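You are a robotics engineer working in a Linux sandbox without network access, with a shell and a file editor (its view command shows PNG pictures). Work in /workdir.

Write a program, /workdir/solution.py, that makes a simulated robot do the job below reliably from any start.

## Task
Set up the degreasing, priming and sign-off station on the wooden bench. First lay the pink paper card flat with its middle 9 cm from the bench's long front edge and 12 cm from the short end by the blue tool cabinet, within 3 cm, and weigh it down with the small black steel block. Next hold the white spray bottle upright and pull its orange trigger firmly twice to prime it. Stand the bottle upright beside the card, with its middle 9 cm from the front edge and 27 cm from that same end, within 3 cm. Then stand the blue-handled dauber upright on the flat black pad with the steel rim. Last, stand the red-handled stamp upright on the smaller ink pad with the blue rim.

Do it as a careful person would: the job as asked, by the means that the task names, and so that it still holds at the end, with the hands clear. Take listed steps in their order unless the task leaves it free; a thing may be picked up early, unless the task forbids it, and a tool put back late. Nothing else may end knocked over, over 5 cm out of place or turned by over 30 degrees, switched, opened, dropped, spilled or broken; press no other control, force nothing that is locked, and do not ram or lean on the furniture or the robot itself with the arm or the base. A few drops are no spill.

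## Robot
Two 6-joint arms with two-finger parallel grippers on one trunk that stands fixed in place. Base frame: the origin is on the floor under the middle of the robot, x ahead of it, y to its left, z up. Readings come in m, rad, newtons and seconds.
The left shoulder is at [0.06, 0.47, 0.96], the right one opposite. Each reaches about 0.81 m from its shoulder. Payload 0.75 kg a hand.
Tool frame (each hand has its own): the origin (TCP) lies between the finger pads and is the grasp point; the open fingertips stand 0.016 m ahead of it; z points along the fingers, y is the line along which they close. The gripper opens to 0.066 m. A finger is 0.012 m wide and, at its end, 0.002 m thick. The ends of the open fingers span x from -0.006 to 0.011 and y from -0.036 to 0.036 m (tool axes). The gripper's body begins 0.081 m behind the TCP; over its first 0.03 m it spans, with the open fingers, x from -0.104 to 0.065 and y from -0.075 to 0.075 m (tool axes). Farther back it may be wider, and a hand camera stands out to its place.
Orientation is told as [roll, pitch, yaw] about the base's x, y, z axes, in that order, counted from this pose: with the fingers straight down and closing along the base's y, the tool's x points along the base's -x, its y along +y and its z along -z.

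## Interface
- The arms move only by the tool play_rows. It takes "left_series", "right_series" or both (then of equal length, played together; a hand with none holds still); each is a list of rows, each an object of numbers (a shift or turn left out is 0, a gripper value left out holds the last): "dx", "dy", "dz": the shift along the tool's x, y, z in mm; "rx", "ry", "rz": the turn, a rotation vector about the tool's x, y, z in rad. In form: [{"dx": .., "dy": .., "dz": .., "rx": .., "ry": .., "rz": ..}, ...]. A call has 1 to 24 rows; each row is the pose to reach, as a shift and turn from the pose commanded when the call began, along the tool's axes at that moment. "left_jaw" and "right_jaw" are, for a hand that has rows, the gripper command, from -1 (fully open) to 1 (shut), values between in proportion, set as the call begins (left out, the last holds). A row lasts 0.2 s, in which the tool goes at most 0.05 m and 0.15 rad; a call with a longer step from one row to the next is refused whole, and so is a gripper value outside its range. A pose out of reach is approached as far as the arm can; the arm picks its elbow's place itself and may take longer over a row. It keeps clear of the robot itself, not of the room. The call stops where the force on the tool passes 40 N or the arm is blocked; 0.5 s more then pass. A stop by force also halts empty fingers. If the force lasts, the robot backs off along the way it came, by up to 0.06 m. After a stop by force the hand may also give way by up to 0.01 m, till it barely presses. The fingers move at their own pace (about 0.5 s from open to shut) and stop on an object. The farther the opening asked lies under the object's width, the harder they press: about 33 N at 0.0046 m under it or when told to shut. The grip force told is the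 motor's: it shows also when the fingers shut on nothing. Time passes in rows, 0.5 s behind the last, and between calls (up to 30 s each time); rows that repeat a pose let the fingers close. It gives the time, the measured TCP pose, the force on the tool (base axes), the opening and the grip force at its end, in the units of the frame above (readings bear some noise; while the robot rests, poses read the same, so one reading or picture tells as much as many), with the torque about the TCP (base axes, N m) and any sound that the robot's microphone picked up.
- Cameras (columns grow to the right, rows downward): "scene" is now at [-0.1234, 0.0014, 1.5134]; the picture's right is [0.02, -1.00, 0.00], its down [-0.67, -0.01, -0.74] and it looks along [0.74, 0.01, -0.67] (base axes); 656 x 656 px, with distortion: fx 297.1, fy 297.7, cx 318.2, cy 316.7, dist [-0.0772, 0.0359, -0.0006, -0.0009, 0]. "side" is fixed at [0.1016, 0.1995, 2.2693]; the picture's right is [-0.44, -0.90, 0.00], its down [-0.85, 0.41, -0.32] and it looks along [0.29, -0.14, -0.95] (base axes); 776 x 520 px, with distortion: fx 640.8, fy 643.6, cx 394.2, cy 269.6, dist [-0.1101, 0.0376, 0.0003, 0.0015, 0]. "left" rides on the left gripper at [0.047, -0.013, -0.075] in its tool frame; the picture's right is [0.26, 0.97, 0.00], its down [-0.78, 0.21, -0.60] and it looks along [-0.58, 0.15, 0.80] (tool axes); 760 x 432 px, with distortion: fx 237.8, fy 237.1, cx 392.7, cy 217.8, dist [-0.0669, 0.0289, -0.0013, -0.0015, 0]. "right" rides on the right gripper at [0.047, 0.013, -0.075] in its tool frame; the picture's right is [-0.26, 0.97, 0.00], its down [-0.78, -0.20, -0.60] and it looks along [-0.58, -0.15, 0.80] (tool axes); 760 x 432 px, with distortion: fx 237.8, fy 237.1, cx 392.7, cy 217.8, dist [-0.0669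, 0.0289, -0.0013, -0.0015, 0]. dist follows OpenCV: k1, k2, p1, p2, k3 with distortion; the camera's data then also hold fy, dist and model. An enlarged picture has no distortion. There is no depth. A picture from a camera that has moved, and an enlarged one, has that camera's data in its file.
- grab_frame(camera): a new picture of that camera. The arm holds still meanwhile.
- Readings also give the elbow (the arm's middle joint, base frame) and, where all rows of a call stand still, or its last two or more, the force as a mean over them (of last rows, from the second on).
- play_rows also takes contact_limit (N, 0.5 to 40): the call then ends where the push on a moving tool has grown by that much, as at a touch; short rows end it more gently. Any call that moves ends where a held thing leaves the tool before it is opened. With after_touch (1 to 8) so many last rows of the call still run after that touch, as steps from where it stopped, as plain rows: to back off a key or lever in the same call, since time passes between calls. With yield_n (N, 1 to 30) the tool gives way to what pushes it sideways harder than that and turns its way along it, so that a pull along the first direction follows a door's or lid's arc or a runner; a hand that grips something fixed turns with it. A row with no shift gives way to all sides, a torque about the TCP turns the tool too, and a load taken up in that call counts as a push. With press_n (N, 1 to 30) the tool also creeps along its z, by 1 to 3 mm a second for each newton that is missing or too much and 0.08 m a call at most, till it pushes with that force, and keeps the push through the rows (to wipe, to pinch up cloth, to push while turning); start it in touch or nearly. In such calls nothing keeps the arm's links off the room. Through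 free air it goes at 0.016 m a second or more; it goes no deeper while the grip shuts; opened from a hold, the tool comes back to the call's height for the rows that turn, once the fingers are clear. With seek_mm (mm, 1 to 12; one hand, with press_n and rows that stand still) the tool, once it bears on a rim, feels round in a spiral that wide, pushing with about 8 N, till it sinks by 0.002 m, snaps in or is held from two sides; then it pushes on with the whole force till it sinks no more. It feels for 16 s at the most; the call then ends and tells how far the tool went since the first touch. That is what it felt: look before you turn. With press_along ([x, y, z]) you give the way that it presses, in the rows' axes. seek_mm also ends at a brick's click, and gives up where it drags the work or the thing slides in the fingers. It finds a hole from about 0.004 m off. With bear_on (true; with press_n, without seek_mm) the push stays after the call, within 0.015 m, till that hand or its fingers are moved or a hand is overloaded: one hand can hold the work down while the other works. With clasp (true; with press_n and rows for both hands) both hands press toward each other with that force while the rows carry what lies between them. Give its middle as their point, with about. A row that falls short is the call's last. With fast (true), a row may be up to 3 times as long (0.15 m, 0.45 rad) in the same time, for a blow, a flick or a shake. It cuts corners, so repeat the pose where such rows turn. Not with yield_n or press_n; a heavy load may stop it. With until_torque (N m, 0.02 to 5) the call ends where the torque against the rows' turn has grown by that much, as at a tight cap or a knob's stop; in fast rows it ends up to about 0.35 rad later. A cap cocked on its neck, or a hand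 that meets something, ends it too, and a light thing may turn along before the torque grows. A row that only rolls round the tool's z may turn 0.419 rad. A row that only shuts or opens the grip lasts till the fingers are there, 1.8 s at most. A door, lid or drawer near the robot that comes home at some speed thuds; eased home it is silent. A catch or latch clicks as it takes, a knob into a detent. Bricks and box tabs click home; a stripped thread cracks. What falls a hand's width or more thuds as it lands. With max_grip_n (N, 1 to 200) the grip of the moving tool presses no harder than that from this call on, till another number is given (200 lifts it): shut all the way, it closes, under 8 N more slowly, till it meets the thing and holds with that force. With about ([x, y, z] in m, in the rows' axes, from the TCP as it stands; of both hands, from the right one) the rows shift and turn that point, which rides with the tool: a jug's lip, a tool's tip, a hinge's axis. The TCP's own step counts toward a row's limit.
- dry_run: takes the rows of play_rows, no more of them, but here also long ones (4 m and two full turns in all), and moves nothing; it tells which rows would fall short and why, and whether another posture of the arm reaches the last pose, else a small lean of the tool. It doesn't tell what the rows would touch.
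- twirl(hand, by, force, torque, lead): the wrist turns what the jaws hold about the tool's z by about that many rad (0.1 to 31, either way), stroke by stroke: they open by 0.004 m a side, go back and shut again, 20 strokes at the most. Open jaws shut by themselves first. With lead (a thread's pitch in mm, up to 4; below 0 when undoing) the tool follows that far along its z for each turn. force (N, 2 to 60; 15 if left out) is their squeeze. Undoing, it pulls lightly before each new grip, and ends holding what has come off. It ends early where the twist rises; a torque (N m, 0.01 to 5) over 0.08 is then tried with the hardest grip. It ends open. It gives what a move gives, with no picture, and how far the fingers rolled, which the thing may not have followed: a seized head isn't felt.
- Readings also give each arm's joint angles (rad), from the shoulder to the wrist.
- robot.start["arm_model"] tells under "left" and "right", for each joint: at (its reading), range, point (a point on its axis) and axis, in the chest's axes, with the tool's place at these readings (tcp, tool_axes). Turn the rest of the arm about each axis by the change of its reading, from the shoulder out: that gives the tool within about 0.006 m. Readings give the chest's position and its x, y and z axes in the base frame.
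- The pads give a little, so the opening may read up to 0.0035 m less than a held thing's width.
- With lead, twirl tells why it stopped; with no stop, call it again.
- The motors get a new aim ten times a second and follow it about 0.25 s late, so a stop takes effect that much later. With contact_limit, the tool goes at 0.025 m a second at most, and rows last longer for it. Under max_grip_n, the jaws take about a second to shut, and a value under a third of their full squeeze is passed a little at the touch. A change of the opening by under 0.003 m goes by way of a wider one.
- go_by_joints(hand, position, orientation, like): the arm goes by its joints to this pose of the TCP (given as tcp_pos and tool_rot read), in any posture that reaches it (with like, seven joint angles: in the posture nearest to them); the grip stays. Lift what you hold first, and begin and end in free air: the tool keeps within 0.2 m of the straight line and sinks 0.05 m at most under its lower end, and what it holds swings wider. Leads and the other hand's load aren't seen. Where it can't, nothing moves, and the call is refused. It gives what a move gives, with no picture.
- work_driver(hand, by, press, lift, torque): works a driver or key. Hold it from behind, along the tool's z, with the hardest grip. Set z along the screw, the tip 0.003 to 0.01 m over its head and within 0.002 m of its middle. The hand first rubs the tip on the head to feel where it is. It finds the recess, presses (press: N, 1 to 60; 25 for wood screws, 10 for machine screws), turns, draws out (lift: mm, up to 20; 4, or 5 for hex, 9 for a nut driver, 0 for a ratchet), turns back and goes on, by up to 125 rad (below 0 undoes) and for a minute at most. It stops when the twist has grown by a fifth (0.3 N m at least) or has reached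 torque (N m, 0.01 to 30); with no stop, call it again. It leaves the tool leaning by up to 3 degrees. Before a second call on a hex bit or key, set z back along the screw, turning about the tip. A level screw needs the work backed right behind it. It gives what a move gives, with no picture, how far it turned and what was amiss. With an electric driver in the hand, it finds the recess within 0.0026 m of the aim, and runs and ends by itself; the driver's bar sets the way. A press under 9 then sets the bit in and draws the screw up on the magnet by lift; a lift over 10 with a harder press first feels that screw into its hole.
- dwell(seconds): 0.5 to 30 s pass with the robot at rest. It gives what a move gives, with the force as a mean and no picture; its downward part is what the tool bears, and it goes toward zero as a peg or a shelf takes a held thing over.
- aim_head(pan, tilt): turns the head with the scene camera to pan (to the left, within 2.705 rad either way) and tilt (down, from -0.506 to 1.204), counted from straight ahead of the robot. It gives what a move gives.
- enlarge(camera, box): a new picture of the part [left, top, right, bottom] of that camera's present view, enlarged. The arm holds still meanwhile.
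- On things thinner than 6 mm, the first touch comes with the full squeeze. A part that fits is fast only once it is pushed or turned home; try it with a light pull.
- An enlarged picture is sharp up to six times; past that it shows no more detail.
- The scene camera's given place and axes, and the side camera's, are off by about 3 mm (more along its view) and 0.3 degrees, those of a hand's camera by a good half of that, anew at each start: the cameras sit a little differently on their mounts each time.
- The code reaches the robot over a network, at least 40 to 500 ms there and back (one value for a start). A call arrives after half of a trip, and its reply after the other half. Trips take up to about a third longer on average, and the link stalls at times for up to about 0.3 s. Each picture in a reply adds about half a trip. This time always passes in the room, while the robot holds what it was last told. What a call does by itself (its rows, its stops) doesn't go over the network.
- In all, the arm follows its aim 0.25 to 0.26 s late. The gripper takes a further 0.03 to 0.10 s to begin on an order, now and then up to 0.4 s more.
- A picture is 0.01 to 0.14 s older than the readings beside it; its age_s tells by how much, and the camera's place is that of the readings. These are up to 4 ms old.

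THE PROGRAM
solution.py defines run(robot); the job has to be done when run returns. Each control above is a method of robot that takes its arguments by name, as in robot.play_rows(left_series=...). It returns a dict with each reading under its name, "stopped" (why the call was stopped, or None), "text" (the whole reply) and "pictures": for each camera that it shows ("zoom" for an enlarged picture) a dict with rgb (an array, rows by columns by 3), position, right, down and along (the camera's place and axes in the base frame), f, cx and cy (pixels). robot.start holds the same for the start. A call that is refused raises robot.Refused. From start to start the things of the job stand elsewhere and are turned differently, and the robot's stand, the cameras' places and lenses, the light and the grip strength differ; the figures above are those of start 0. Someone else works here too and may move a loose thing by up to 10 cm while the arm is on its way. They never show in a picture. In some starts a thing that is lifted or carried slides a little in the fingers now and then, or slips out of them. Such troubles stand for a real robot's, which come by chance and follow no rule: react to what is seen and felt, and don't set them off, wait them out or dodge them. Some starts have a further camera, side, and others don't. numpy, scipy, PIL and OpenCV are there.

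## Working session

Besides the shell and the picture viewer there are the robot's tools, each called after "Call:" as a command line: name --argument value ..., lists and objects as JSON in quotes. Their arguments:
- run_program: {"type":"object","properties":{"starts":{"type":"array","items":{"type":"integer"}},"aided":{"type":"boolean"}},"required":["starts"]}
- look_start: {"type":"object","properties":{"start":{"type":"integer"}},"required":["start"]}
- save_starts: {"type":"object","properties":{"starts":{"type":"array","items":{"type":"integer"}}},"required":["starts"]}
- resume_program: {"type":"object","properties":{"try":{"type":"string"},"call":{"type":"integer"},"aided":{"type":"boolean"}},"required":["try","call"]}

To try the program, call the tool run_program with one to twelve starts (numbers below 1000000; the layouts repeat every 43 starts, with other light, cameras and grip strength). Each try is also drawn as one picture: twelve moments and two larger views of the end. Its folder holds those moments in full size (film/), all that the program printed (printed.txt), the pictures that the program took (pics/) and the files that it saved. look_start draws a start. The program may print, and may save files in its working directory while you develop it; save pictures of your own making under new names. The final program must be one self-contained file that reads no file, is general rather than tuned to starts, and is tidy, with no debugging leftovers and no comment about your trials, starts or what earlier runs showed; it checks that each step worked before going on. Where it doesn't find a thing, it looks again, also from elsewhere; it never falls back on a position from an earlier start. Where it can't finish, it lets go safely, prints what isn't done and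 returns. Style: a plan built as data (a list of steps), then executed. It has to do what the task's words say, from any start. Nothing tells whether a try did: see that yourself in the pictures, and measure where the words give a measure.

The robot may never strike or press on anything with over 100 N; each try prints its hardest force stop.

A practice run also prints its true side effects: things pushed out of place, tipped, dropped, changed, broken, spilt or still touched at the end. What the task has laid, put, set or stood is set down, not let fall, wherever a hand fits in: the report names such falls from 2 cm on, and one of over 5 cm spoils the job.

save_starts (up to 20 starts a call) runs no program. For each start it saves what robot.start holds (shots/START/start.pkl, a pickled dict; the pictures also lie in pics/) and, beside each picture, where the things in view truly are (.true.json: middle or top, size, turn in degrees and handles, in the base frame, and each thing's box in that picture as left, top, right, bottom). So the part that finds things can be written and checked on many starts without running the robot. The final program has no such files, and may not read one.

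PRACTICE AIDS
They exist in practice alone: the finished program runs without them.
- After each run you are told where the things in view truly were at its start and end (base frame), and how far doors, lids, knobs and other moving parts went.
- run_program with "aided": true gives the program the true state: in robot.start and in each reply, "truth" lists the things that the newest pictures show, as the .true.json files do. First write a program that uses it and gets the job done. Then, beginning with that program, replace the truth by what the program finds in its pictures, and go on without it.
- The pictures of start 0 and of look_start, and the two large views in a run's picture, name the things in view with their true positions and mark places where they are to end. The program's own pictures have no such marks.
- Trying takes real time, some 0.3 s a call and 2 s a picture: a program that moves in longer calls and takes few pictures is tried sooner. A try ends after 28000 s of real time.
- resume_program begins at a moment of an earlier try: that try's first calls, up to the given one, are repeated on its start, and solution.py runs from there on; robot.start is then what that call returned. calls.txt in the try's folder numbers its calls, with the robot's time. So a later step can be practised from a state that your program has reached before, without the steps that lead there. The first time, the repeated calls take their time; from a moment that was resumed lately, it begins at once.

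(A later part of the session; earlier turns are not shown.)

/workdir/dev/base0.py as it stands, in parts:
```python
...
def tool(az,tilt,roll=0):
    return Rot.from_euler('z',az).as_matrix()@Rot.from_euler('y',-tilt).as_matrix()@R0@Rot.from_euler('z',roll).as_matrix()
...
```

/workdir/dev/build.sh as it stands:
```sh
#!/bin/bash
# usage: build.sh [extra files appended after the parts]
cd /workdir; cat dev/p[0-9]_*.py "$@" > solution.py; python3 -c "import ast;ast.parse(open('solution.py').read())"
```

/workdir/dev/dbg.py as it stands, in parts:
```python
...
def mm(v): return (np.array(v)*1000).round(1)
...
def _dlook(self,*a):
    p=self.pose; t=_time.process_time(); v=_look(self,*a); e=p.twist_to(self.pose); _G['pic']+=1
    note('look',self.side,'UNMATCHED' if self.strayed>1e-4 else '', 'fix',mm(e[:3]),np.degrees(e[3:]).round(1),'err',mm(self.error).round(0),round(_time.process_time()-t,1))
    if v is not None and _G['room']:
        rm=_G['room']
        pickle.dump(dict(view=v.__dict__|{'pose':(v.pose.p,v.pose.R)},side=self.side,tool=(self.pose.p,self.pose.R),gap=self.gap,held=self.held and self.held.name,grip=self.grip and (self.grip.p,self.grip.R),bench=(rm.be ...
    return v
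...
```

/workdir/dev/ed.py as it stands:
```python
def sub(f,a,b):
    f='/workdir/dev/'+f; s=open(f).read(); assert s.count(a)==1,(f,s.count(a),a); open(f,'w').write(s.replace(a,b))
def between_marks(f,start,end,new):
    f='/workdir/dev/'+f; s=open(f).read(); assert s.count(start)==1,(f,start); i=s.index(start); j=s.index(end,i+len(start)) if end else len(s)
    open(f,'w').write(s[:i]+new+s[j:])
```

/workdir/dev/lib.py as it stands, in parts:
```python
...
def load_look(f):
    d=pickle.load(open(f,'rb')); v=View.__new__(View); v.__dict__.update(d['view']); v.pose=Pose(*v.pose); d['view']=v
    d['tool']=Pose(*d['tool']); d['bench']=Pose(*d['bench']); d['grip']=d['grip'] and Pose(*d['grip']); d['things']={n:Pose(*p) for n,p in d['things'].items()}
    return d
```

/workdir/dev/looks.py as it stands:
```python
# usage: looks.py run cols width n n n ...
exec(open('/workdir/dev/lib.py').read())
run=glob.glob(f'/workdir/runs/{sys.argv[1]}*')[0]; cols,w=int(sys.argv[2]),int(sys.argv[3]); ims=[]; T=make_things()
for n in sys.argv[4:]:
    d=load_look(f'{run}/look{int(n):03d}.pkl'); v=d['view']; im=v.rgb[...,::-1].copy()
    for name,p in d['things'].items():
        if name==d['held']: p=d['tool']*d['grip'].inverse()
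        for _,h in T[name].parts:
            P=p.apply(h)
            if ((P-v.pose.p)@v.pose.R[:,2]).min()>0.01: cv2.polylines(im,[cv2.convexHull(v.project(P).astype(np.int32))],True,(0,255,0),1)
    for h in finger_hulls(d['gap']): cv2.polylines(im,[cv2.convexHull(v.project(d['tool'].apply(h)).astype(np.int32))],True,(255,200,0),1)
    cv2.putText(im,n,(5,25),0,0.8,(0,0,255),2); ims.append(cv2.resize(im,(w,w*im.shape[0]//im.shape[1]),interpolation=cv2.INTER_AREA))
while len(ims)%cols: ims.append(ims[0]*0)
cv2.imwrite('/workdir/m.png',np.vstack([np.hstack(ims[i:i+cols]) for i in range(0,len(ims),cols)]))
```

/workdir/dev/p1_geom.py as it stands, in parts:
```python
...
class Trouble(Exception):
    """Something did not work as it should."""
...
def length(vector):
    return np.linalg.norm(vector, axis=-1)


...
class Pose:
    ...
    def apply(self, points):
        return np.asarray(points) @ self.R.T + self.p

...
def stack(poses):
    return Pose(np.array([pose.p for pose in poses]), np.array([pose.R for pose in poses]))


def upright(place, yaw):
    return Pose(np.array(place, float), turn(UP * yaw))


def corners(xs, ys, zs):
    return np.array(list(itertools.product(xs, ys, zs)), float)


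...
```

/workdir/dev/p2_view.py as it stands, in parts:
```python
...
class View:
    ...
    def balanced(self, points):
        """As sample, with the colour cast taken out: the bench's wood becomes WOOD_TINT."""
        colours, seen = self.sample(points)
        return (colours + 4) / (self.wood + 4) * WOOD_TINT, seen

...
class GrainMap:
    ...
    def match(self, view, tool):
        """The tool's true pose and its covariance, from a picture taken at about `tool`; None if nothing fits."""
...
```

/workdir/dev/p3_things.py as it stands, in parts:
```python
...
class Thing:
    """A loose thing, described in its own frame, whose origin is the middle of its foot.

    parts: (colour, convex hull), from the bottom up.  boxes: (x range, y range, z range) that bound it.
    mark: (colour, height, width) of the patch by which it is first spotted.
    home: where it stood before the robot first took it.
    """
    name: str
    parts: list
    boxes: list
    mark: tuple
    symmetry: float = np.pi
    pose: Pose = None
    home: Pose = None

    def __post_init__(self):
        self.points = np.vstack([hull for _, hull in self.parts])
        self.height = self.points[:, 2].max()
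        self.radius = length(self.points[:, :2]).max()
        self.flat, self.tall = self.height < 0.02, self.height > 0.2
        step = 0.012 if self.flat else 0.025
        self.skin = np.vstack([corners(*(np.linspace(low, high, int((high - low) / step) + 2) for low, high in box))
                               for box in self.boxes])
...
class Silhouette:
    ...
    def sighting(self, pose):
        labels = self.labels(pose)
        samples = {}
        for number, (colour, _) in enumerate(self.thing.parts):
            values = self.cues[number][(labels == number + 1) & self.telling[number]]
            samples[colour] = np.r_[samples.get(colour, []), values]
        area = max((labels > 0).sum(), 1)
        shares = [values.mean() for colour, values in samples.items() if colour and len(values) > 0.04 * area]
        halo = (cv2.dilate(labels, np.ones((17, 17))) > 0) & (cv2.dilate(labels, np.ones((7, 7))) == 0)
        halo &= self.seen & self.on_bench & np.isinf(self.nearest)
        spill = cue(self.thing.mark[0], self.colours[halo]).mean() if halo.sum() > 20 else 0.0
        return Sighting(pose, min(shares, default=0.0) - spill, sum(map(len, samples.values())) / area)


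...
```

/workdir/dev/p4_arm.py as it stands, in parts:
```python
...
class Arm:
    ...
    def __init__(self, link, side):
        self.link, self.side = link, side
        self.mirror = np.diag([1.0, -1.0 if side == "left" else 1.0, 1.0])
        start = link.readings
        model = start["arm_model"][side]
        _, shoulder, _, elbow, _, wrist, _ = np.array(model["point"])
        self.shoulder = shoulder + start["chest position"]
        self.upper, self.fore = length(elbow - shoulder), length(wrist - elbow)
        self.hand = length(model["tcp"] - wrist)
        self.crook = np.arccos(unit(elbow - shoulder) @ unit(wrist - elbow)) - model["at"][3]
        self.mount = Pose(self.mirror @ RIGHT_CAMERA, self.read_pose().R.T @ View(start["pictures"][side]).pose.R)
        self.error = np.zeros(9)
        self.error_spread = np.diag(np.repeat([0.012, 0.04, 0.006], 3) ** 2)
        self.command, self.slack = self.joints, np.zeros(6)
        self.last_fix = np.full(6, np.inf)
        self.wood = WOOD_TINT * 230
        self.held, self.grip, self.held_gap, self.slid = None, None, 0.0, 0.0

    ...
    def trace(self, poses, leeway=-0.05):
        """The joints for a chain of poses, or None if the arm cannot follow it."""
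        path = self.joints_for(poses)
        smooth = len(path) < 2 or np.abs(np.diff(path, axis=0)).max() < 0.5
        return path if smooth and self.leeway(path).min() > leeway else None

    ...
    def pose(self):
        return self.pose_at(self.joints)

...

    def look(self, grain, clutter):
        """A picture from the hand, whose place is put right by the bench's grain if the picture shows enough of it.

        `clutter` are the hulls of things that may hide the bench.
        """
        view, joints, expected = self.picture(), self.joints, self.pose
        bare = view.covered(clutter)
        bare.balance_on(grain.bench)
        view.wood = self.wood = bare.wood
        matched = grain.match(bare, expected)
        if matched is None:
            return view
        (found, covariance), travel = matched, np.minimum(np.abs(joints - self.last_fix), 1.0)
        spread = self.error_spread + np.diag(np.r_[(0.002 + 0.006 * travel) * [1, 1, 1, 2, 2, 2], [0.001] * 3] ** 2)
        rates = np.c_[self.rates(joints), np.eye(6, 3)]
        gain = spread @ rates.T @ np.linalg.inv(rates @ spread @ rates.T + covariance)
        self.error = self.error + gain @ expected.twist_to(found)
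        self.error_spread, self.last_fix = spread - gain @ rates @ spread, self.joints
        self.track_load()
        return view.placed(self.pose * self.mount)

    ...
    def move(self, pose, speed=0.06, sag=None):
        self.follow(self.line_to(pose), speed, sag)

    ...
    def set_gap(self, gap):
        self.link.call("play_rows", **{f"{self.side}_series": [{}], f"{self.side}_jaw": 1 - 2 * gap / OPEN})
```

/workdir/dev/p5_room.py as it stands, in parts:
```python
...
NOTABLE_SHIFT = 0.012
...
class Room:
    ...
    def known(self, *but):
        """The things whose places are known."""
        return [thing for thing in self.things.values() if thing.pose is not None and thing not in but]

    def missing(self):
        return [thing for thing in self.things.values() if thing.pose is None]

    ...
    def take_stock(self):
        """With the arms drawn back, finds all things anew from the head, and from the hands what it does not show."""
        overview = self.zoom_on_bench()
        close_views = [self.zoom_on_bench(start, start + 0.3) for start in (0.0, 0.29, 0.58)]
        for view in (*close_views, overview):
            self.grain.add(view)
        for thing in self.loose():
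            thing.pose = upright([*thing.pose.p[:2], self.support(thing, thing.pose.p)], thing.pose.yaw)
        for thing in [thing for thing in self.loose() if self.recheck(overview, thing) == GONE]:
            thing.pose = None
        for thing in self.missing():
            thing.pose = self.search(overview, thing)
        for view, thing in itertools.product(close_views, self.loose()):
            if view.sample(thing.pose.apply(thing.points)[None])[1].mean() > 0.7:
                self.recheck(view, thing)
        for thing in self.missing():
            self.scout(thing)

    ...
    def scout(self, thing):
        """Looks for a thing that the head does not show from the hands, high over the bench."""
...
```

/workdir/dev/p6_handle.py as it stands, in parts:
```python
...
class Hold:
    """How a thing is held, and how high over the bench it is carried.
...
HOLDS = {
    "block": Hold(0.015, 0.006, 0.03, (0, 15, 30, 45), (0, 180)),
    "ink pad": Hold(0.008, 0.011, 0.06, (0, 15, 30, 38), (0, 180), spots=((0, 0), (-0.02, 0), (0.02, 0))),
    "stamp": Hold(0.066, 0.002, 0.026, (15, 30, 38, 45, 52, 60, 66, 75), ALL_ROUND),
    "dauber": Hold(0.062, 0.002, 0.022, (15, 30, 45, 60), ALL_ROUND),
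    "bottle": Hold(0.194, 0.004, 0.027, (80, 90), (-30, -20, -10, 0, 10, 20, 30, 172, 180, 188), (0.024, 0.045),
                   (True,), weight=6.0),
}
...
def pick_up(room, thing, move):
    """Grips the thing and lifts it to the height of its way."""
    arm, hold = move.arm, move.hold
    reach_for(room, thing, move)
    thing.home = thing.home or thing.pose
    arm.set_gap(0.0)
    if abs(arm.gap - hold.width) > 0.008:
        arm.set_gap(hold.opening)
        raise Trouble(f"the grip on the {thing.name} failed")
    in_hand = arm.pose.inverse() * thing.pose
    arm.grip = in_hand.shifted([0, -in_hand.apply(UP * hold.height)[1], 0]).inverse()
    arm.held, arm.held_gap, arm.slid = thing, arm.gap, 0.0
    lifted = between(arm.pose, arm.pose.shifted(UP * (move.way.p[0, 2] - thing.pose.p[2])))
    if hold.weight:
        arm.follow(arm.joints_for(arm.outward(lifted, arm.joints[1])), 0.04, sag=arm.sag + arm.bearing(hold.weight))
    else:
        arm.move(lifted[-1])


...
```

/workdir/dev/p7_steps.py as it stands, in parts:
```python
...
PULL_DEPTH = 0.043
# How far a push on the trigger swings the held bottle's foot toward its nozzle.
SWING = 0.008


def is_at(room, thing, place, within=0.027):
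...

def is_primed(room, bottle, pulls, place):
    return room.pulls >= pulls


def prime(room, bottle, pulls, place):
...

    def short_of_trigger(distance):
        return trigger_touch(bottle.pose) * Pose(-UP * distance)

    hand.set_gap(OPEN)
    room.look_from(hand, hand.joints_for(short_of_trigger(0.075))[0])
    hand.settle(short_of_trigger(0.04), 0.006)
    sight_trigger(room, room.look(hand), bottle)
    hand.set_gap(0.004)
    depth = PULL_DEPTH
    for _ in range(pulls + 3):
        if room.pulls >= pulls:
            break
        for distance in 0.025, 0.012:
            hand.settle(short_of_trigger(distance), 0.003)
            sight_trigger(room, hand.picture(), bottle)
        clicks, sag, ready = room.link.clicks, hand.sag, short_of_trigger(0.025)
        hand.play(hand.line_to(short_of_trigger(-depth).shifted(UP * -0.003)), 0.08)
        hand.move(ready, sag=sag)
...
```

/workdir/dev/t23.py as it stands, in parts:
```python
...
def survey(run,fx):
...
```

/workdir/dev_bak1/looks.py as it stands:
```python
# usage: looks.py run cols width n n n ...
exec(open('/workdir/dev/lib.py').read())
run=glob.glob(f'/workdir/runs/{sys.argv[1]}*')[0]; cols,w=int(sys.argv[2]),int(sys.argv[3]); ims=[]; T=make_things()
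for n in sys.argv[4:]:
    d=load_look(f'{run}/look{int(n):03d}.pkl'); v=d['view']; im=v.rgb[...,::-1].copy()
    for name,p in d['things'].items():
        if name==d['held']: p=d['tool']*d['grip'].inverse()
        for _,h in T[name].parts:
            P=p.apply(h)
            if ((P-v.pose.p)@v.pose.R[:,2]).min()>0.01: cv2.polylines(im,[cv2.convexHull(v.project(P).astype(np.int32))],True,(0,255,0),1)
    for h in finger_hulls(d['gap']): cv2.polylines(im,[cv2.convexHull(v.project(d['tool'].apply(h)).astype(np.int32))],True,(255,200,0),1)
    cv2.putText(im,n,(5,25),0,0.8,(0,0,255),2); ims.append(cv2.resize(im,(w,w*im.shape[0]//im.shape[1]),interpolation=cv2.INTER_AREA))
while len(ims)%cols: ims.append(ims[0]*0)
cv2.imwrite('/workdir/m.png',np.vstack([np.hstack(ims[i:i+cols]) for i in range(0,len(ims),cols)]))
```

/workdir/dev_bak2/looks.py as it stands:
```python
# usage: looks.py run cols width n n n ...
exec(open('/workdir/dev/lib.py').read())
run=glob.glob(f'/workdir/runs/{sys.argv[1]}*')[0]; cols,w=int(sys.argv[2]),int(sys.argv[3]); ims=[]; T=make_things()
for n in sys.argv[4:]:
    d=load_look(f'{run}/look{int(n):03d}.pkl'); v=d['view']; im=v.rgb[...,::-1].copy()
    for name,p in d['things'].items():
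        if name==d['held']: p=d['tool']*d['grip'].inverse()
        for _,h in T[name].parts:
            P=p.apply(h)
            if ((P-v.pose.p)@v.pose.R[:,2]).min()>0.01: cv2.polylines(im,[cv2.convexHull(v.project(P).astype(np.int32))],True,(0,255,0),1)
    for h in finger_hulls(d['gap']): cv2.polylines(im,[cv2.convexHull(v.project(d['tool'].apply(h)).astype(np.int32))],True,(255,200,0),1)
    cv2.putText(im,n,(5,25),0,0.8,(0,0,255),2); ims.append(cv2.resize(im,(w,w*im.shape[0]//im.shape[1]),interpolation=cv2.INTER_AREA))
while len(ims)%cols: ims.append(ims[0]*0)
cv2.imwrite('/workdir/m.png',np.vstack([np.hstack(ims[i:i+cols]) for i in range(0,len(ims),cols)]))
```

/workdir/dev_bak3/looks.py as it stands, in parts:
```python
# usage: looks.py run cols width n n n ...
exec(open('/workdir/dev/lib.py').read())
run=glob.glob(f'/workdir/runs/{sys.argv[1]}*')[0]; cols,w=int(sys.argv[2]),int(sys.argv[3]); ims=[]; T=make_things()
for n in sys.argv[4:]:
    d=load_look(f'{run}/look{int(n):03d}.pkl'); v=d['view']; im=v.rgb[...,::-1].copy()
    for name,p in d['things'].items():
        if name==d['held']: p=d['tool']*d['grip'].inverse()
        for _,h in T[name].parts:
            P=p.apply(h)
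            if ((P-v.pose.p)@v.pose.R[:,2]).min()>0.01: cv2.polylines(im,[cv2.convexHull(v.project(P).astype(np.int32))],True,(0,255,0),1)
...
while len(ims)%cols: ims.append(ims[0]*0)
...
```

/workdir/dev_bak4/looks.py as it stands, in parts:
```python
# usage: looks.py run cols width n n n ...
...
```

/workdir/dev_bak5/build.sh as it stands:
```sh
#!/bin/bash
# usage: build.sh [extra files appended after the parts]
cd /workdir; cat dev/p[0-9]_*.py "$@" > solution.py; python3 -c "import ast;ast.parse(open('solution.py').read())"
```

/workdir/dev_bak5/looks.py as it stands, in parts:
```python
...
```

```bash
cd /workdir; python3 dev/looks.py 026_start127 2 570 14 17
```

```text
(no output)
```

View /workdir/m.png

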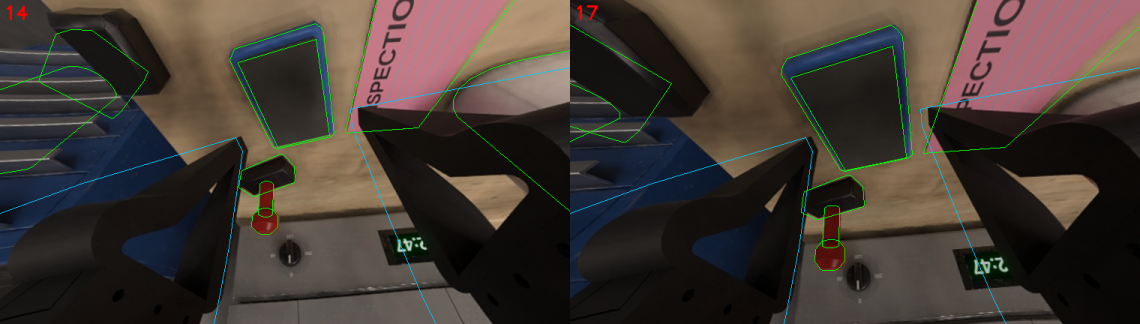

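```bash
cd /workdir; grep -n "" runs/026_start124/calls.txt | sed -n '134,140p'; cat > solution.py <<'E'
import numpy as np, cv2
def run(robot):
    r=robot.grab_frame(camera='right'); ims=[r['pictures']['right']['rgb']]
    print([ (t['name'],t.get('now'),t.get('tilt'),t.get('centre')) for t in r['truth'] if 'bottle' in t['name']])
    r=robot.grab_frame(camera='left'); ims.append(r['pictures']['left']['rgb'])
    print([ (t['name'],t.get('now'),t.get('tilt'),t.get('centre')) for t in r['truth'] if 'bottle' in t['name']])
    s=robot.grab_frame(camera='scene')['pictures']['scene']
    p=np.array([0.535,-0.08,1.125])-s['position']; u=s['cx']+s['f']*(p@s['right'])/(p@s['along']); v=s['cy']+s['f']*(p@s['down'])/(p@s['along'])
    r=robot.enlarge(camera='scene',box=[int(u-35),int(v-35),int(u+35),int(v+35)]); z=cv2.resize(r['pictures']['zoom']['rgb'],(432,432))
    cv2.imwrite('seen.png',np.hstack([ims[0][:,190:570],ims[1][:,190:570],z])[...,::-1])
E
```

```text
134:134 209.1 s play_rows
135:135 209.2 s grab_frame
136:136 210.2 s play_rows
137:137 210.3 s grab_frame
138:138 211.8 s play_rows
139:139 213.6 s play_rows
140:140 214.6 s play_rows
```

Call:
resume_program --try "026_start124" --call 137 --aided true

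```text
start 124: the program ran to its end; ended at 210 s after 4 calls; force stops 0; side effects: ink pad was pushed out of place; spray is still touched; spray does not stay where it was left; picture: runs/027_start124/film.png
truly, at the start (base frame, m): index card middle [0.509, -0.088, 0.901], turned 180.0 degrees; fitting bench top top [0.78, 0.85, 0.9], turned -90.0 degrees; setting block middle [0.48, -0.32, 0.912], turned 180.0 degrees; spray bottle middle [0.505, 0.026, 1.035], turned 90.0 degrees; spray bottle trigger middle [0.505, -0.01, 1.125], turned to -0.0 degrees (shut 0.0, open 20.0); primer dauber middle [0.487, 0.31, 0.942], turned -64.0 degrees; primer pad middle [0.513, 0.168, 0.909], turned 114.0 degrees; rubber stamp middle [0.566, -0.299, 0.939], turned -94.0 degrees; ink pad middle [0.542, -0.2, 0.907], turned 17.0 degrees
truly, at the end (base frame, m): index card middle [0.518, -0.229, 0.901], turned 178.0 degrees; fitting bench top top [0.78, 0.85, 0.9], turned -90.0 degrees; setting block middle [0.521, -0.243, 0.915], turned 179.0 degrees; spray bottle middle [0.518, -0.066, 1.055], turned 88.0 degrees; spray bottle trigger middle [0.52, -0.108, 1.143], turned to -0.0 degrees (shut 0.0, open 20.0); primer dauber middle [0.487, 0.31, 0.942], turned -64.0 degrees; primer pad middle [0.513, 0.168, 0.909], turned 114.0 degrees; rubber stamp middle [0.566, -0.299, 0.939], turned -94.0 degrees; ink pad middle [0.49, -0.162, 0.908], turned 0.0 degrees; warming oven door middle [0.761, -0.134, 1.215], turned to 0.0 degrees (shut 0.0, open 110.0); warming oven heat dial middle [0.744, -0.24, 0.972], turned to -0.0 degrees (shut 0.0, open 270.0); measuring jug middle [0.73, 0.24, 0.972], turned 20.0 degrees; right fitting bench drawer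 middle [0.647, 0.111, 0.777], slid to 0.0 (shut 0.0, open 0.465)
truly, parts that move: spray bottle trigger turns from 0 (shut) to 20 (open) degrees: -0 at the start, -0 to -0 on the way, -0 at the end; kitchen scale tare button slides from 0 (shut) to 2 (open) mm: -0 at the start, -0 to -0 on the way, -0 at the end; warming oven heat dial turns from 0 (shut) to 270 (open) degrees: -0 at the start, -0 to -0 on the way, -0 at the end; warming oven door turns from 0 (shut) to 110 (open) degrees: 0 at the start, 0 to 0 on the way, 0 at the end; right fitting bench drawer slides from 0 (shut) to 465 (open) mm: 0 at the start, 0 to 0 on the way, 0 at the end
[('spray bottle', None, 4, [0.518, -0.066, 1.055]), ('spray bottle trigger', -0.0, None, [0.52, -0.108, 1.143])]
[('spray bottle', None, 4, [0.518, -0.066, 1.055]), ('spray bottle trigger', -0.0, None, [0.52, -0.108, 1.143])]
```

View /workdir/runs/027_start124/seen.png

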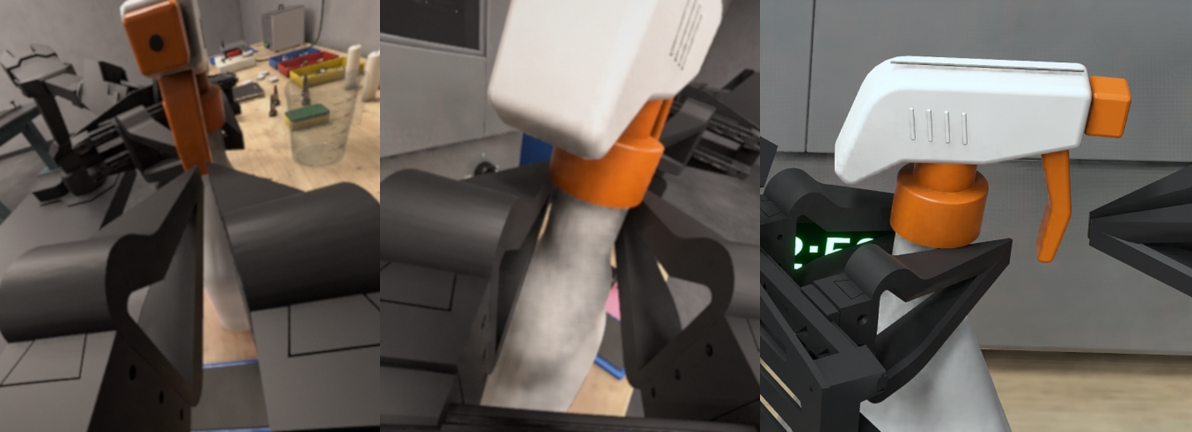

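Call:
resume_program --try "026_start124" --call 138 --aided true

```text
start 124: the program ran to its end; ended at 211 s after 4 calls; force stops 0; side effects: ink pad was pushed out of place; spray trigger was pressed out of turn; spray is still touched; spray trigger is still touched; picture: runs/028_start124/film.png
truly, at the start (base frame, m): index card middle [0.509, -0.088, 0.901], turned 180.0 degrees; fitting bench top top [0.78, 0.85, 0.9], turned -90.0 degrees; setting block middle [0.48, -0.32, 0.912], turned 180.0 degrees; spray bottle middle [0.505, 0.026, 1.035], turned 90.0 degrees; spray bottle trigger middle [0.505, -0.01, 1.125], turned to -0.0 degrees (shut 0.0, open 20.0); primer dauber middle [0.487, 0.31, 0.942], turned -64.0 degrees; primer pad middle [0.513, 0.168, 0.909], turned 114.0 degrees; rubber stamp middle [0.566, -0.299, 0.939], turned -94.0 degrees; ink pad middle [0.542, -0.2, 0.907], turned 17.0 degrees
truly, at the end (base frame, m): index card middle [0.518, -0.229, 0.901], turned 178.0 degrees; fitting bench top top [0.78, 0.85, 0.9], turned -90.0 degrees; setting block middle [0.521, -0.243, 0.915], turned 179.0 degrees; spray bottle middle [0.535, -0.052, 1.054], turned 90.0 degrees; spray bottle trigger middle [0.539, -0.09, 1.142], turned to 10.5 degrees (shut 0.0, open 20.0); primer dauber middle [0.487, 0.31, 0.942], turned -64.0 degrees; primer pad middle [0.513, 0.168, 0.909], turned 114.0 degrees; rubber stamp middle [0.566, -0.299, 0.939], turned -94.0 degrees; ink pad middle [0.49, -0.162, 0.908], turned 0.0 degrees; warming oven door middle [0.761, -0.134, 1.215], turned to 0.0 degrees (shut 0.0, open 110.0); warming oven heat dial middle [0.744, -0.24, 0.972], turned to -0.0 degrees (shut 0.0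, open 270.0); measuring jug middle [0.73, 0.24, 0.972], turned 20.0 degrees; right fitting bench drawer middle [0.647, 0.111, 0.777], slid to 0.0 (shut 0.0, open 0.465)
truly, parts that move: spray bottle trigger turns from 0 (shut) to 20 (open) degrees: -0 at the start, -0 to 10.5 on the way, 10.5 at the end; warming oven door turns from 0 (shut) to 110 (open) degrees: 0 at the start, 0 to 0 on the way, 0 at the end; warming oven heat dial turns from 0 (shut) to 270 (open) degrees: -0 at the start, -0 to -0 on the way, -0 at the end; right fitting bench drawer slides from 0 (shut) to 465 (open) mm: 0 at the start, 0 to 0 on the way, 0 at the end
[('spray bottle', None, 4, [0.534, -0.052, 1.054]), ('spray bottle trigger', 10.5, None, [0.538, -0.09, 1.142])]
[('spray bottle', None, 4, [0.535, -0.052, 1.054]), ('spray bottle trigger', 10.5, None, [0.539, -0.09, 1.142])]
```

View /workdir/runs/028_start124/seen.png

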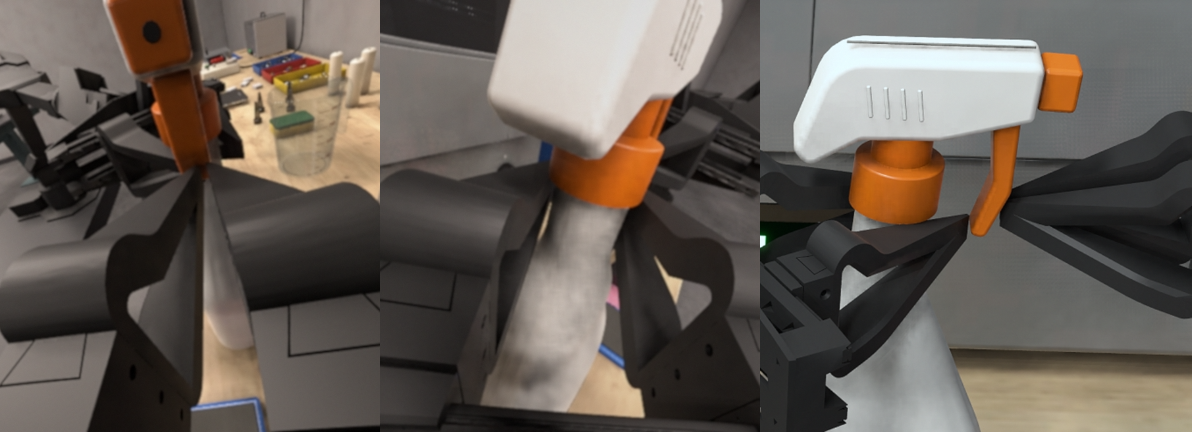

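```bash
cd /workdir; python3 - <<'E'
import glob,re
for f in sorted(glob.glob('runs/02[3-6]_start*/trace.txt')):
    s=open(f).read(); i=s.find('STEP hold the bottle')
    if i<0: continue
    s=s[i:s.find('STEP stand the bottle')]
    c=re.findall(r'choose bottle (\w+) head (-?\d+) tilt (\d+) top \w+ turn (-?\d+)',s)[-1]
    t=re.findall(r'trigger moved \[ *(\S+) +(\S+) +(\S+?) *\]',s)[0]
    g=re.findall(r'play l.*gap (\S+) ([12]\d\.\d|3\d\.\d)',s)
    print(f[5:].split('/')[0].replace('start',''),int(c[1])+90,c[2],c[3],'dz',t[2],'gap',g[0][0][3:],g[-1][0][3:],end=' | ')
E
echo; cat dev/t7.py | head -60
```

```text
023_23 -2 90 0 dz -0.5 gap 289 289 | 023_24 21 90 0 dz -1.5 gap 289 289 | 023_25 16 90 0 dz -3.5 gap 29 291 | 023_26 -2 90 10 dz -0.5 gap 281 281 | 023_27 -1 90 10 dz -3.5 gap 291 291 | 023_28 -7 90 0 dz -0.5 gap 269 269 | 023_29 29 90 0 dz -0.5 gap 286 286 | 023_30 -5 90 10 dz -1.6 gap 282 282 | 023_31 12 90 0 dz 1.5 gap 267 267 | 023_32 22 90 -10 dz 0.5 gap 285 285 | 023_33 -3 90 0 dz 1. gap 287 287 | 023_6 3 90 0 dz -1.5 gap 284 266 | 024_78 -1 90 10 dz -2. gap 289 289 | 024_79 3 90 0 dz 2.5 gap 282 282 | 024_80 30 90 0 dz 0. gap 29 29 | 024_83 2 90 10 dz 3. gap 278 278 | 024_84 1 90 0 dz -0. gap 287 287 | 024_85 -3 90 10 dz -1.5 gap 264 264 | 024_86 4 90 10 dz -2.5 gap 287 287 | 024_87 -9 90 10 dz -2. gap 292 292 | 024_88 5 80 0 dz -1. gap 281 281 | 024_89 -1 90 10 dz 0.5 gap 285 285 | 024_90 21 90 0 dz 1. gap 286 286 | 025_121 13 90 0 dz -1. gap 283 283 | 025_122 3 90 0 dz 1. gap 283 283 | 025_123 27 90 0 dz -1.5 gap 274 274 | 025_126 2 90 10 dz -4.5 gap 274 276 | 025_128 3 90 0 dz 0.5 gap 291 291 | 025_130 22 90 0 dz -2. gap 269 263 | 025_131 3 80 0 dz 1. gap 292 292 | 025_132 18 90 0 dz 2.5 gap 287 287 | 025_133 22 90 0 dz -0. gap 269 27 | 025_135 3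 90 0 dz 1.5 gap 28 28 | 025_81 22 90 0 dz 0.5 gap 29 29 | 026_124 29 90 0 dz -7.5 gap 271 247 | 026_125 14 90 0 dz 1. gap 283 284 | 026_129 15 90 0 dz -1. gap 278 278 | 026_134 23 90 0 dz -1.5 gap 287 287 | 026_136 23 90 -10 dz 2. gap 284 284 | 026_137 26 90 0 dz 1.5 gap 291 291 | 026_138 10 90 0 dz -4. gap 284 284 | 026_139 21 90 0 dz 2.5 gap 283 283 | 026_140 15 90 10 dz 0.5 gap 286 286 | 026_141 20 90 0 dz 1.5 gap 282 282 | 026_142 13 90 10 dz -1.5 gap 283 283 | 
# offline planning test on true layouts
exec(open('/workdir/dev/lib.py').read())
NM={'index card':'card','setting block':'block','spray bottle':'bottle','primer dauber':'dauber','rubber stamp':'stamp','ink pad':'ink pad','primer pad':'primer pad'}
def true_room(s):
    room=fake_room(s); tr={}
    for f in glob.glob(f'/workdir/shots/{s}/pics/*.true.json'):
        j=json.load(open(f))
        for t in (j if isinstance(j,list) else j['things']): tr[t['name']]=t
    top=tr['fitting bench top']; c=top.get('top') or top.get('centre')
    room.bench=upright([c[0]-0.35,c[1]-1.2,0.9],0)
    room.fixed+=[(n,Block.spanning(room.bench,*r)) for n,r in FURNISHINGS.items()]
    for k,n in NM.items():
        t=tr[k]; yaw=np.radians(t['yaw']); p=np.r_[t['centre'][:2],0.9]
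        if n=='bottle': yaw-=np.pi; p[1]+=0.0025
        room.things[n].pose=upright(p,yaw)
    for arm in room.arms.values():
        P=arm.bare_pose(arm.REST)
        room.link.readings={**room.link.readings,arm.side+'_tcp_pos':P.p,arm.side+'_tool_rot':Rotation.from_matrix(P.R@FINGERS_DOWN).as_euler('xyz')}
    return room
def say(room,thing,m):
    z=(thing.pose*m.grip).R; g=room.bench.inverse().apply(m.goal.p)*1000
    lift=(m.way.p[-1,2]-m.goal.p[2])*1000; path=path_along(room,thing,m,m.way)
    out.append(f"{thing.name[:4]} {m.arm.side[0]} h{np.degrees(np.arctan2(z[1,2],z[0,2])):.0f} t{np.degrees(np.arccos(min(1,-z[2,2]))):.0f}{'T' if z[2,0]>0 else 'b'} ({g[0]:.0f},{g[1]:.0f})"+(f" L{lift:.0f}" if lift>27 else '')+(f" n{len(m.way.p)}" if len(m.way.p)>45 else ''))
class Planned(Exception): pass
def shift(room,thing,m):
    say(room,thing,m); thing.home=thing.home or thing.pose; thing.pose=m.goal
def carry(room,thing,m,**k):
    shift(room,thing,m); raise Planned
def drag(room,thing,m): shift(room,thing,m)
if __name__=='__main__':
  for s in map(int,sys.argv[1:]) if len(sys.argv)>1 else range(43):
    room=true_room(s); out=[]; t0=time.time()
    for step in PLAN:
        things=[room.things[n] for n in step.names]
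        try:
            for _ in range(3):
                if is_done(room,step): break
                try: step.do(room,*things,*step.details)
                except Planned: room.pulls=2*(step.do is prime or room.pulls>0)
            else: out.append('NOT DONE '+step.names[0])
        except Trouble as e: out.append('TROUBLE '+str(e))
        if step.do is put_back and things[0].foot().spacing(room.things['card'].foot())<0.003: out.append(f"overlap {things[0].foot().spacing(room.things['card'].foot())*1000:.0f}")
        room.finished.append(things[0])
    print(s,f'{time.time()-t0:.0f}s',' | '.join(out),flush=True)
```

```bash
cd /workdir; python3 - <<'E'
exec(open('/workdir/dev/ed.py').read())
sub('p6_handle.py',"""    "bottle": Hold(0.194, 0.004, 0.027, (80, 90), (-30, -20, -10, 0, 10, 20, 30, 172, 180, 188), (0.024, 0.045),
                   (True,), weight=6.0),""","""    "bottle": Hold(0.194, 0.005, 0.027, (80, 90), (-18, -9, 0, 9, 18, 172, 180, 188), (0.024, 0.045), (True,),
                   weight=6.0),""")
sub('p3_things.py',"""    home: where it stood before the robot first took it.
""","""    first_seen: where it stood at first.  home: where it is to go back to, once the robot has taken it.
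""")
sub('p3_things.py',"""    home: Pose = None
""","""    first_seen: Pose = None
    home: Pose = None
""")
sub('p3_things.py',"""        halo &= self.seen & self.on_bench & np.isinf(self.nearest)
""","""        halo &= self.seen & np.isinf(self.nearest) & (self.on_bench | (self.thing.mark[0] != "dark"))
""")
sub('p5_room.py',"""        for thing in self.missing():
            self.scout(thing)
""","""        for thing in self.missing():
            self.scout(thing)
        for thing in self.known():
            thing.first_seen = thing.first_seen or thing.pose
""")
sub('p6_handle.py',"""    thing.home = thing.home or thing.pose
""","""    unmoved = length(thing.pose.p - thing.first_seen.p) < NOTABLE_SHIFT
    thing.home = thing.home or (thing.pose if unmoved else thing.first_seen)
""")
E
(python3 dev/t7.py $(seq 0 2 42) > /tmp/a.txt 2>&1 & python3 dev/t7.py $(seq 1 2 42) > /tmp/b.txt 2>&1; wait); cat /tmp/a.txt /tmp/b.txt | grep -c .; cat /tmp/a.txt /tmp/b.txt | grep "TROUBLE\|NOT DONE\|Error"; cat /tmp/a.txt /tmp/b.txt | python3 -c "
import sys,re
for l in sys.stdin: print(l.split()[0],';'.join(re.findall(r'bott (.*?) \|',l)).replace(' t90T','').replace(' h',''),end=' | ')"
```

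```text
43
0 l-90 (90,278) | 2 l-72 t80T (90,278) | 4 l-72 (90,278) | 6 l-90 (90,278) | 8 l-72 (42,370);r82 (90,270) | 10 l-90 (90,278) | 12 l-72 (80,288) | 14 l-90 (90,278) | 16 l-90 (90,278) | 18 l-72 (99,365);r90 (100,280) | 20 l-90 (90,278) | 22 l-72 (80,288) | 24 l-72 (90,278) | 26 l-90 (90,278) | 28 l-108 (90,278) | 30 l-90 (90,278) | 32 l-90 (90,278) | 34 l-90 (90,278) | 36 l-90 (90,278) | 38 l-72 (80,288) | 40 l-90 (90,278) | 42 l-90 (90,278) | 1 l-72 (80,288) | 3 l-90 (90,278) | 5 l-72 (80,288) | 7 l-90 (90,278) | 9 l-72 (73,339);r82 (90,270) | 11 l-72 (90,278) | 13 l-72 (86,340);r82 (90,270) | 15 l-72 (80,288) | 17 l-90 (90,278) | 19 l-90 (90,278) | 21 l-90 (90,278) | 23 l-90 (90,278) | 25 l-72 (79,342);r82 (90,270) | 27 l-90 (90,278) | 29 l-72 (90,278) | 31 l-81 (50,331);r90 (90,270) | 33 l-90 (90,278) | 35 l-90 (90,278) | 37 l-72 (80,288) | 39 l-72 (80,288) | 41 l-90 (90,278) | 
```

```bash
cd /workdir; cat > dev/t30.py <<'E'
exec(open('/workdir/dev/lib.py').read())
def off_centre(view,tool,gap):
    ys=np.arange(-0.045,0.045,0.0002)
    x,y,z=np.broadcast_arrays(0.003,ys,np.array([0.0145,0.013,0.0115])[:,None])
    colours,_=view.balanced(tool.apply(np.stack([x,y,z],-1)))
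    light=(colours[...,0]>0.3)
    out=[]
    for row in light:
        m=len(ys)//2
        if not row[m]: return None
        if row[m:].all() or row[:m].all(): return None
        hi=ys[m+np.argmin(row[m:])]; lo=ys[m-np.argmin(row[m::-1])]
        out.append(((hi+lo)/2,hi-lo-gap))
    return np.median(out,axis=0)
for run in sorted(glob.glob('runs/026_start*')):
    o={}
    for f in sorted(glob.glob(run+'/look*.pkl')):
        d=load_look(f)
        if d['held']: continue
        r=off_centre(d['view'],d['tool'],d['gap'])
        if r is not None: o.setdefault(d['side'],[]).append(np.r_[r*1000,d['gap']*1000])
    s=run[9:]
    for k,a in o.items():
        a=np.array(a); a=a[np.abs(a[:,1]-np.median(a[:,1]))<2.5]
        s+=f" | {k[0]} n{len(a)} off {np.percentile(a[:,0],[0,50,100]).round(1)} width {np.percentile(a[:,1],[0,50,100]).round(1)}"
    print(s)
E
python3 dev/t30.py
```

```text
start124 | r n2 off [-1.8  2.6  7. ] width [-11.5 -10.3  -9.1] | l n1 off [-5.6 -5.6 -5.6] width [-15.8 -15.8 -15.8]
start125 | r n11 off [-0.1  0.1  0.4] width [-1.8 -0.8 -0.4] | l n1 off [0.4 0.4 0.4] width [-4.6 -4.6 -4.6]
start127 | r n7 off [2.9 3.7 3.7] width [-2.5 -1.5 -1.5]
start129 | r n3 off [5.9 6.5 6.9] width [-12.9 -11.4 -10.4] | l n3 off [2.5 2.6 4. ] width [-10.8  -8.4  -8.2]
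start134 | r n1 off [4.5 4.5 4.5] width [-8.2 -8.2 -8.2] | l n1 off [-7.8 -7.8 -7.8] width [-14.6 -14.6 -14.6]
start136 | r n5 off [-7.4 -6.6  7.1] width [-16.5 -14.3 -13.4] | l n3 off [-1.1 -0.8 -0.6] width [-2.2 -1.6 -1.4]
start137 | r n4 off [-3.3  7.9  8. ] width [-14.5 -13.5 -13. ] | l n2 off [-9.9 -8.6 -7.3] width [-19.9 -17.5 -15.1]
start138 | r n4 off [-7.2 -0.6  6.5] width [-14.7 -13.1 -10.7] | l n4 off [0.1 0.4 0.5] width [-1.2 -0.5 -0.3]
start139 | r n4 off [-8.6 -0.5  7.3] width [-17.3 -15.8 -14.1] | l n2 off [-8.3 -8.2 -8.1] width [-13.8 -13.6 -13.4]
start140 | r n3 off [-3.3 -2.4  4.7] width [-10.1 -10.   -8.3] | l n3 off [-6.2 -3.4 -3.2] width [-6.4 -1.6 -1.6]
start141 | r n9 off [0.6 1.2 1.4] width [-2.2  0.1  0.5] | l n1 off [-0. -0. -0.] width [-18.7 -18.7 -18.7]
start142 | r n4 off [-3.8  1.4  5.3] width [-11.9  -8.9  -7.4] | l n3 off [-0.3 -0.3 -0.2] width [-2.1 -1.9 -1.8]
```

```bash
cd /workdir; cat > dev/t30.py <<'E'
exec(open('/workdir/dev/lib.py').read())
def off_centre(view,tool,gap):
    across=np.arange(-0.008,0.006,0.0002); edges=[]
    for side in (1,-1):
        x,y,z=np.broadcast_arrays(0.003,side*(gap/2+across),np.array([[0.014],[0.012],[0.01]]))
        red=view.balanced(tool.apply(np.stack([x,y,z],-1)))[0][...,0].mean(0)
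        fall=red[:-8]-red[8:]
        if red[:fall.argmax()+1].min()<0.35 or fall.max()<0.15: return None
        edges.append(across[fall.argmax()+4])
    return (edges[0]-edges[1])/2, edges[0]+edges[1]
for run in sorted(glob.glob('runs/02[56]_start*')):
    o={}
    for f in sorted(glob.glob(run+'/look*.pkl')):
        d=load_look(f); r=None if d['held'] else off_centre(d['view'],d['tool'],d['gap'])
        o.setdefault(d['side'],[]).append(np.r_[r]*1000 if r is not None else [np.nan]*2)
    s=run[9:]
    for k,a in o.items():
        a=np.array(a); ok=np.abs(a[:,1]+1)<3
        s+=f" | {k[0]} {ok[:4].sum()}/4 {ok.sum()}/{np.isfinite(a[:,0]).sum()}"+(f" off {np.percentile(a[ok,0],[0,50,100]).round(1)} w {np.median(a[ok,1]):.1f}" if ok.any() else '')
    print(s)
E
python3 dev/t30.py
```

```text
start121 | r 1/4 5/7 off [0.2 1.1 1.2] w -1.6 | l 1/4 3/3 off [-0.9 -0.8 -0.8] w -2.4
start122 | r 2/4 13/14 off [0.7 1.6 2.6] w -2.8 | l 1/4 3/3 off [-3.2 -3.  -2.9] w -2.4
start123 | r 4/4 7/7 off [0.4 0.5 0.9] w -2.0 | l 1/4 1/6 off [-0.5 -0.5 -0.5] w -3.8
start124 | r 2/4 6/6 off [2.3 2.3 2.3] w -1.4
start126 | r 4/4 10/10 off [1.  1.2 1.3] w -1.2 | l 1/4 4/4 off [-1.1 -1.1 -0.9] w -3.4
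start128 | r 3/4 8/8 off [1.7 1.7 1.9] w -1.4 | l 2/4 4/4 off [-2.3 -1.1 -1.1] w -1.9
start130 | r 4/4 8/8 off [1.8 1.9 2.2] w -2.2 | l 0/4 1/3 off [0.3 0.3 0.3] w -3.8
start131 | r 3/4 8/10 off [1.1 1.2 2.4] w -1.4 | l 3/4 4/4 off [-0.2 -0.2  0.3] w -1.6
start132 | r 2/4 10/10 off [0.3 0.6 1.2] w -1.7 | l 1/4 2/3 off [-1.5 -1.5 -1.5] w -2.6
start133 | r 3/4 12/14 off [-0.9 -0.6  0.2] w -2.3 | l 0/4 0/3
start135 | r 0/4 8/15 off [0.3 0.4 0.6] w -2.6 | l 3/4 6/7 off [0.2 0.4 0.5] w -3.1
start81 | r 3/4 17/19 off [2.  2.1 2.9] w -1.6 | l 3/4 6/6 off [-2.4 -2.2 -2.1] w -2.0
start124 | r 2/4 12/16 off [1.9 2.3 3. ] w -2.8 | l 0/4 0/4
start125 | r 2/4 13/13 off [-0.4  0.2  0.3] w -2.0 | l 1/4 2/2 off [-1.4 -1.3 -1.2] w -2.4
start127 | r 3/4 20/20 off [3.5 3.9 4.1] w -3.0
start129 | r 4/4 6/6 off [0.2 0.3 0.4] w -0.7 | l 2/4 3/4 off [-1.5 -0.9 -0.5] w -3.4
start134 | r 3/4 10/11 off [0.7 0.9 1.1] w -2.7 | l 0/4 2/4 off [-1.2 -1.2 -1.2] w -1.6
start136 | r 4/4 8/8 off [-0.1  0.4  0.4] w -1.2 | l 2/4 4/4 off [-1.  -1.  -0.9] w -3.0
start137 | r 2/4 10/11 off [1.6 1.8 2.4] w -2.0 | l 0/4 1/2 off [-0.9 -0.9 -0.9] w -3.0
start138 | r 1/4 7/8 off [-0.4 -0.3  0. ] w -2.0 | l 2/4 5/5 off [0.2 0.2 0.4] w -2.0
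start139 | r 1/4 7/9 off [-0.3 -0.1  0. ] w -1.8 | l 1/4 3/3 off [-1.8 -1.7 -1.7] w -1.2
start140 | r 2/4 2/7 off [0.5 0.5 0.5] w -2.4 | l 1/4 3/4 off [-3.6 -3.6 -3.6] w -2.4
start141 | r 2/4 15/17 off [1.1 1.3 1.4] w -2.6 | l 1/4 2/2 off [-1.3 -1.2 -1.2] w -2.7
start142 | r 1/4 7/7 off [1.2 1.4 1.5] w -2.0 | l 4/4 6/6 off [-0.6 -0.4 -0.2] w -3.2
```

```bash
cd /workdir; python3 - <<'E'
exec(open('/workdir/dev/ed.py').read())
sub('p6_handle.py',"""    "bottle": Hold(0.194, 0.005, 0.027, (80, 90), (-18, -9, 0, 9, 18, 172, 180, 188), (0.024, 0.045), (True,),
                   weight=6.0),""","""    "bottle": Hold(0.194, 0.005, 0.027, (80, 90), (-30, -20, -10, 0, 10, 20, 30, 172, 180, 188), (0.024, 0.045),
                   (True,), weight=6.0),""")
sub('p4_arm.py',"""        self.last_fix = np.full(6, np.inf)
""","""        self.last_fix, self.camera_ys = np.full(6, np.inf), []
""")
sub('p4_arm.py','''    def look(self, grain, clutter):
''','''    def align_camera(self, view):
        """Puts the camera's sideways place on the hand right, if the picture shows both fingertips' inner edges."""
        outward, edges = np.arange(-0.008, 0.006, 0.0002), []
        for side in 1, -1:
            lines = corners((0.001,), side * (self.gap / 2 + outward), (0.014, 0.012, 0.01)).reshape(-1, 3, 3)
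            red = view.balanced(self.pose.apply(lines))[0][..., 0].mean(1)
            fall = red[:-8] - red[8:]
            if fall.max() < 0.15 or red[:fall.argmax() + 1].min() < 0.35:
                return
            edges.append(outward[fall.argmax() + 4])
        if abs(sum(edges)) < 0.004:
            self.camera_ys.append(self.mount.p[1] - (edges[0] - edges[1]) / 2)
            self.mount.p[1] = np.median(self.camera_ys)

    def look(self, grain, clutter):
''')
sub('p4_arm.py',"""        matched = grain.match(bare, expected)
""","""        self.align_camera(view)
        view.pose = bare.pose = expected * self.mount
        matched = grain.match(bare, expected)
""")
sub('p7_steps.py',"""    hand.set_gap(0.004)
    depth = PULL_DEPTH
""","""    if blocks_trigger(move.arm.grip) and not room.setbacks[SLID_DOWN]:
        raise Trouble(SLID_DOWN)
    hand.set_gap(0.004)
    depth = PULL_DEPTH
""")
sub('p7_steps.py',"""def is_primed(""",'''def blocks_trigger(grip):
    """Whether this grip on the bottle is so slanting and so high up that a fingertip stands behind the trigger."""
    return grip.R[0, 2] < 0.95 and grip.apply(HOLDS["bottle"].contact)[2] > HOLDS["bottle"].height + 0.005


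def is_primed(''')
sub('p7_steps.py',"""SWING = 0.008
""","""SWING = 0.008
SLID_DOWN = "the bottle has slid down in the fingers"
""")
sub('dbg.py',"'err',mm(self.error).round(0),","'err',mm(self.error).round(0),'cam',mm(self.mount.p[1]),")
sub('t7.py',"room.things[n].pose=upright(p,yaw)","room.things[n].pose=room.things[n].first_seen=upright(p,yaw)")
E
sed -i 's/np.broadcast_arrays(0.003,side/np.broadcast_arrays(0.001,side/; s/runs\/02\[56\]/runs\/026/; s/np.abs(a\[:,1\]+1)<3/np.abs(a[:,1])<4/' dev/t30.py; python3 dev/t30.py; python3 dev/t23.py 'runs/026_start127'; python3 - <<'E'
import sys; sys.argv=['x','nothing']
exec(open('/workdir/dev/t23.py').read())
r=survey('runs/026_start127',lambda x:x); print({n:t.pose.p.round(3).tolist() for n,t in r.things.items()})
E
```

```text
start124 | r 2/4 14/18 off [2.1 2.3 2.5] w -2.0 | l 0/4 0/5
start125 | r 2/4 14/14 off [-0.8  0.   0. ] w -1.4 | l 2/4 2/3 off [-1.3 -1.2 -1.1] w -2.0
start127 | r 4/4 20/20 off [3.7 3.8 3.9] w -2.9
start129 | r 4/4 7/7 off [0.3 0.3 0.4] w -0.6 | l 2/4 2/5 off [-0.8 -0.5 -0.3] w -2.7
start134 | r 3/4 11/11 off [0.9 1.  1.7] w -3.0 | l 0/4 2/4 off [-1. -1. -1.] w -0.8
start136 | r 3/4 8/9 off [-0.5  0.2  0.3] w -0.8 | l 2/4 4/4 off [-0.9 -0.9 -0.7] w -2.8
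start137 | r 2/4 10/11 off [1.4 1.5 2.1] w -1.4 | l 1/4 1/2 off [-1.1 -1.1 -1.1] w -3.4
start138 | r 1/4 9/9 off [-0.5 -0.4 -0.4] w -1.6 | l 4/4 7/7 off [0.4 0.5 0.5] w -1.2
start139 | r 1/4 6/8 off [-0.4 -0.3  0.6] w -1.5 | l 2/4 4/4 off [-1.6 -1.5 -1.4] w -0.4
start140 | r 3/4 4/11 off [0.5 0.5 0.5] w -2.2 | l 1/4 3/4 off [-3.6 -3.6 -3.5] w -2.4
start141 | r 2/4 16/18 off [1.1 1.2 1.3] w -2.0 | l 1/4 2/3 off [-1.1 -1.1 -1.1] w -1.8
start142 | r 2/4 9/9 off [1.2 1.3 1.4] w -1.8 | l 4/4 6/6 off [-0.2 -0.1 -0.1] w -2.2
026_start127 miss []
{'card': [0.397, -0.132, 0.9], 'bottle': [0.424, -0.031, 0.9], 'stamp': [0.512, -0.258, 0.9], 'dauber': [0.387, 0.412, 0.9], 'ink pad': [0.417, -0.222, 0.9], 'primer pad': [0.418, 0.214, 0.9], 'block': [0.374, -0.321, 0.9]}
```

```bash
cd /workdir; python3 - <<'E'
exec(open('/workdir/dev/ed.py').read())
sub('p4_arm.py',"if abs(sum(edges)) < 0.004:","if -0.005 < sum(edges) < 0.001:")
E
bash dev/build.sh dev/dbg.py; python3 -c "import ast;ast.parse(open('solution.py').read())"; rm -rf runs/01[0-6]_*/pics
```

```text
(no output)
```

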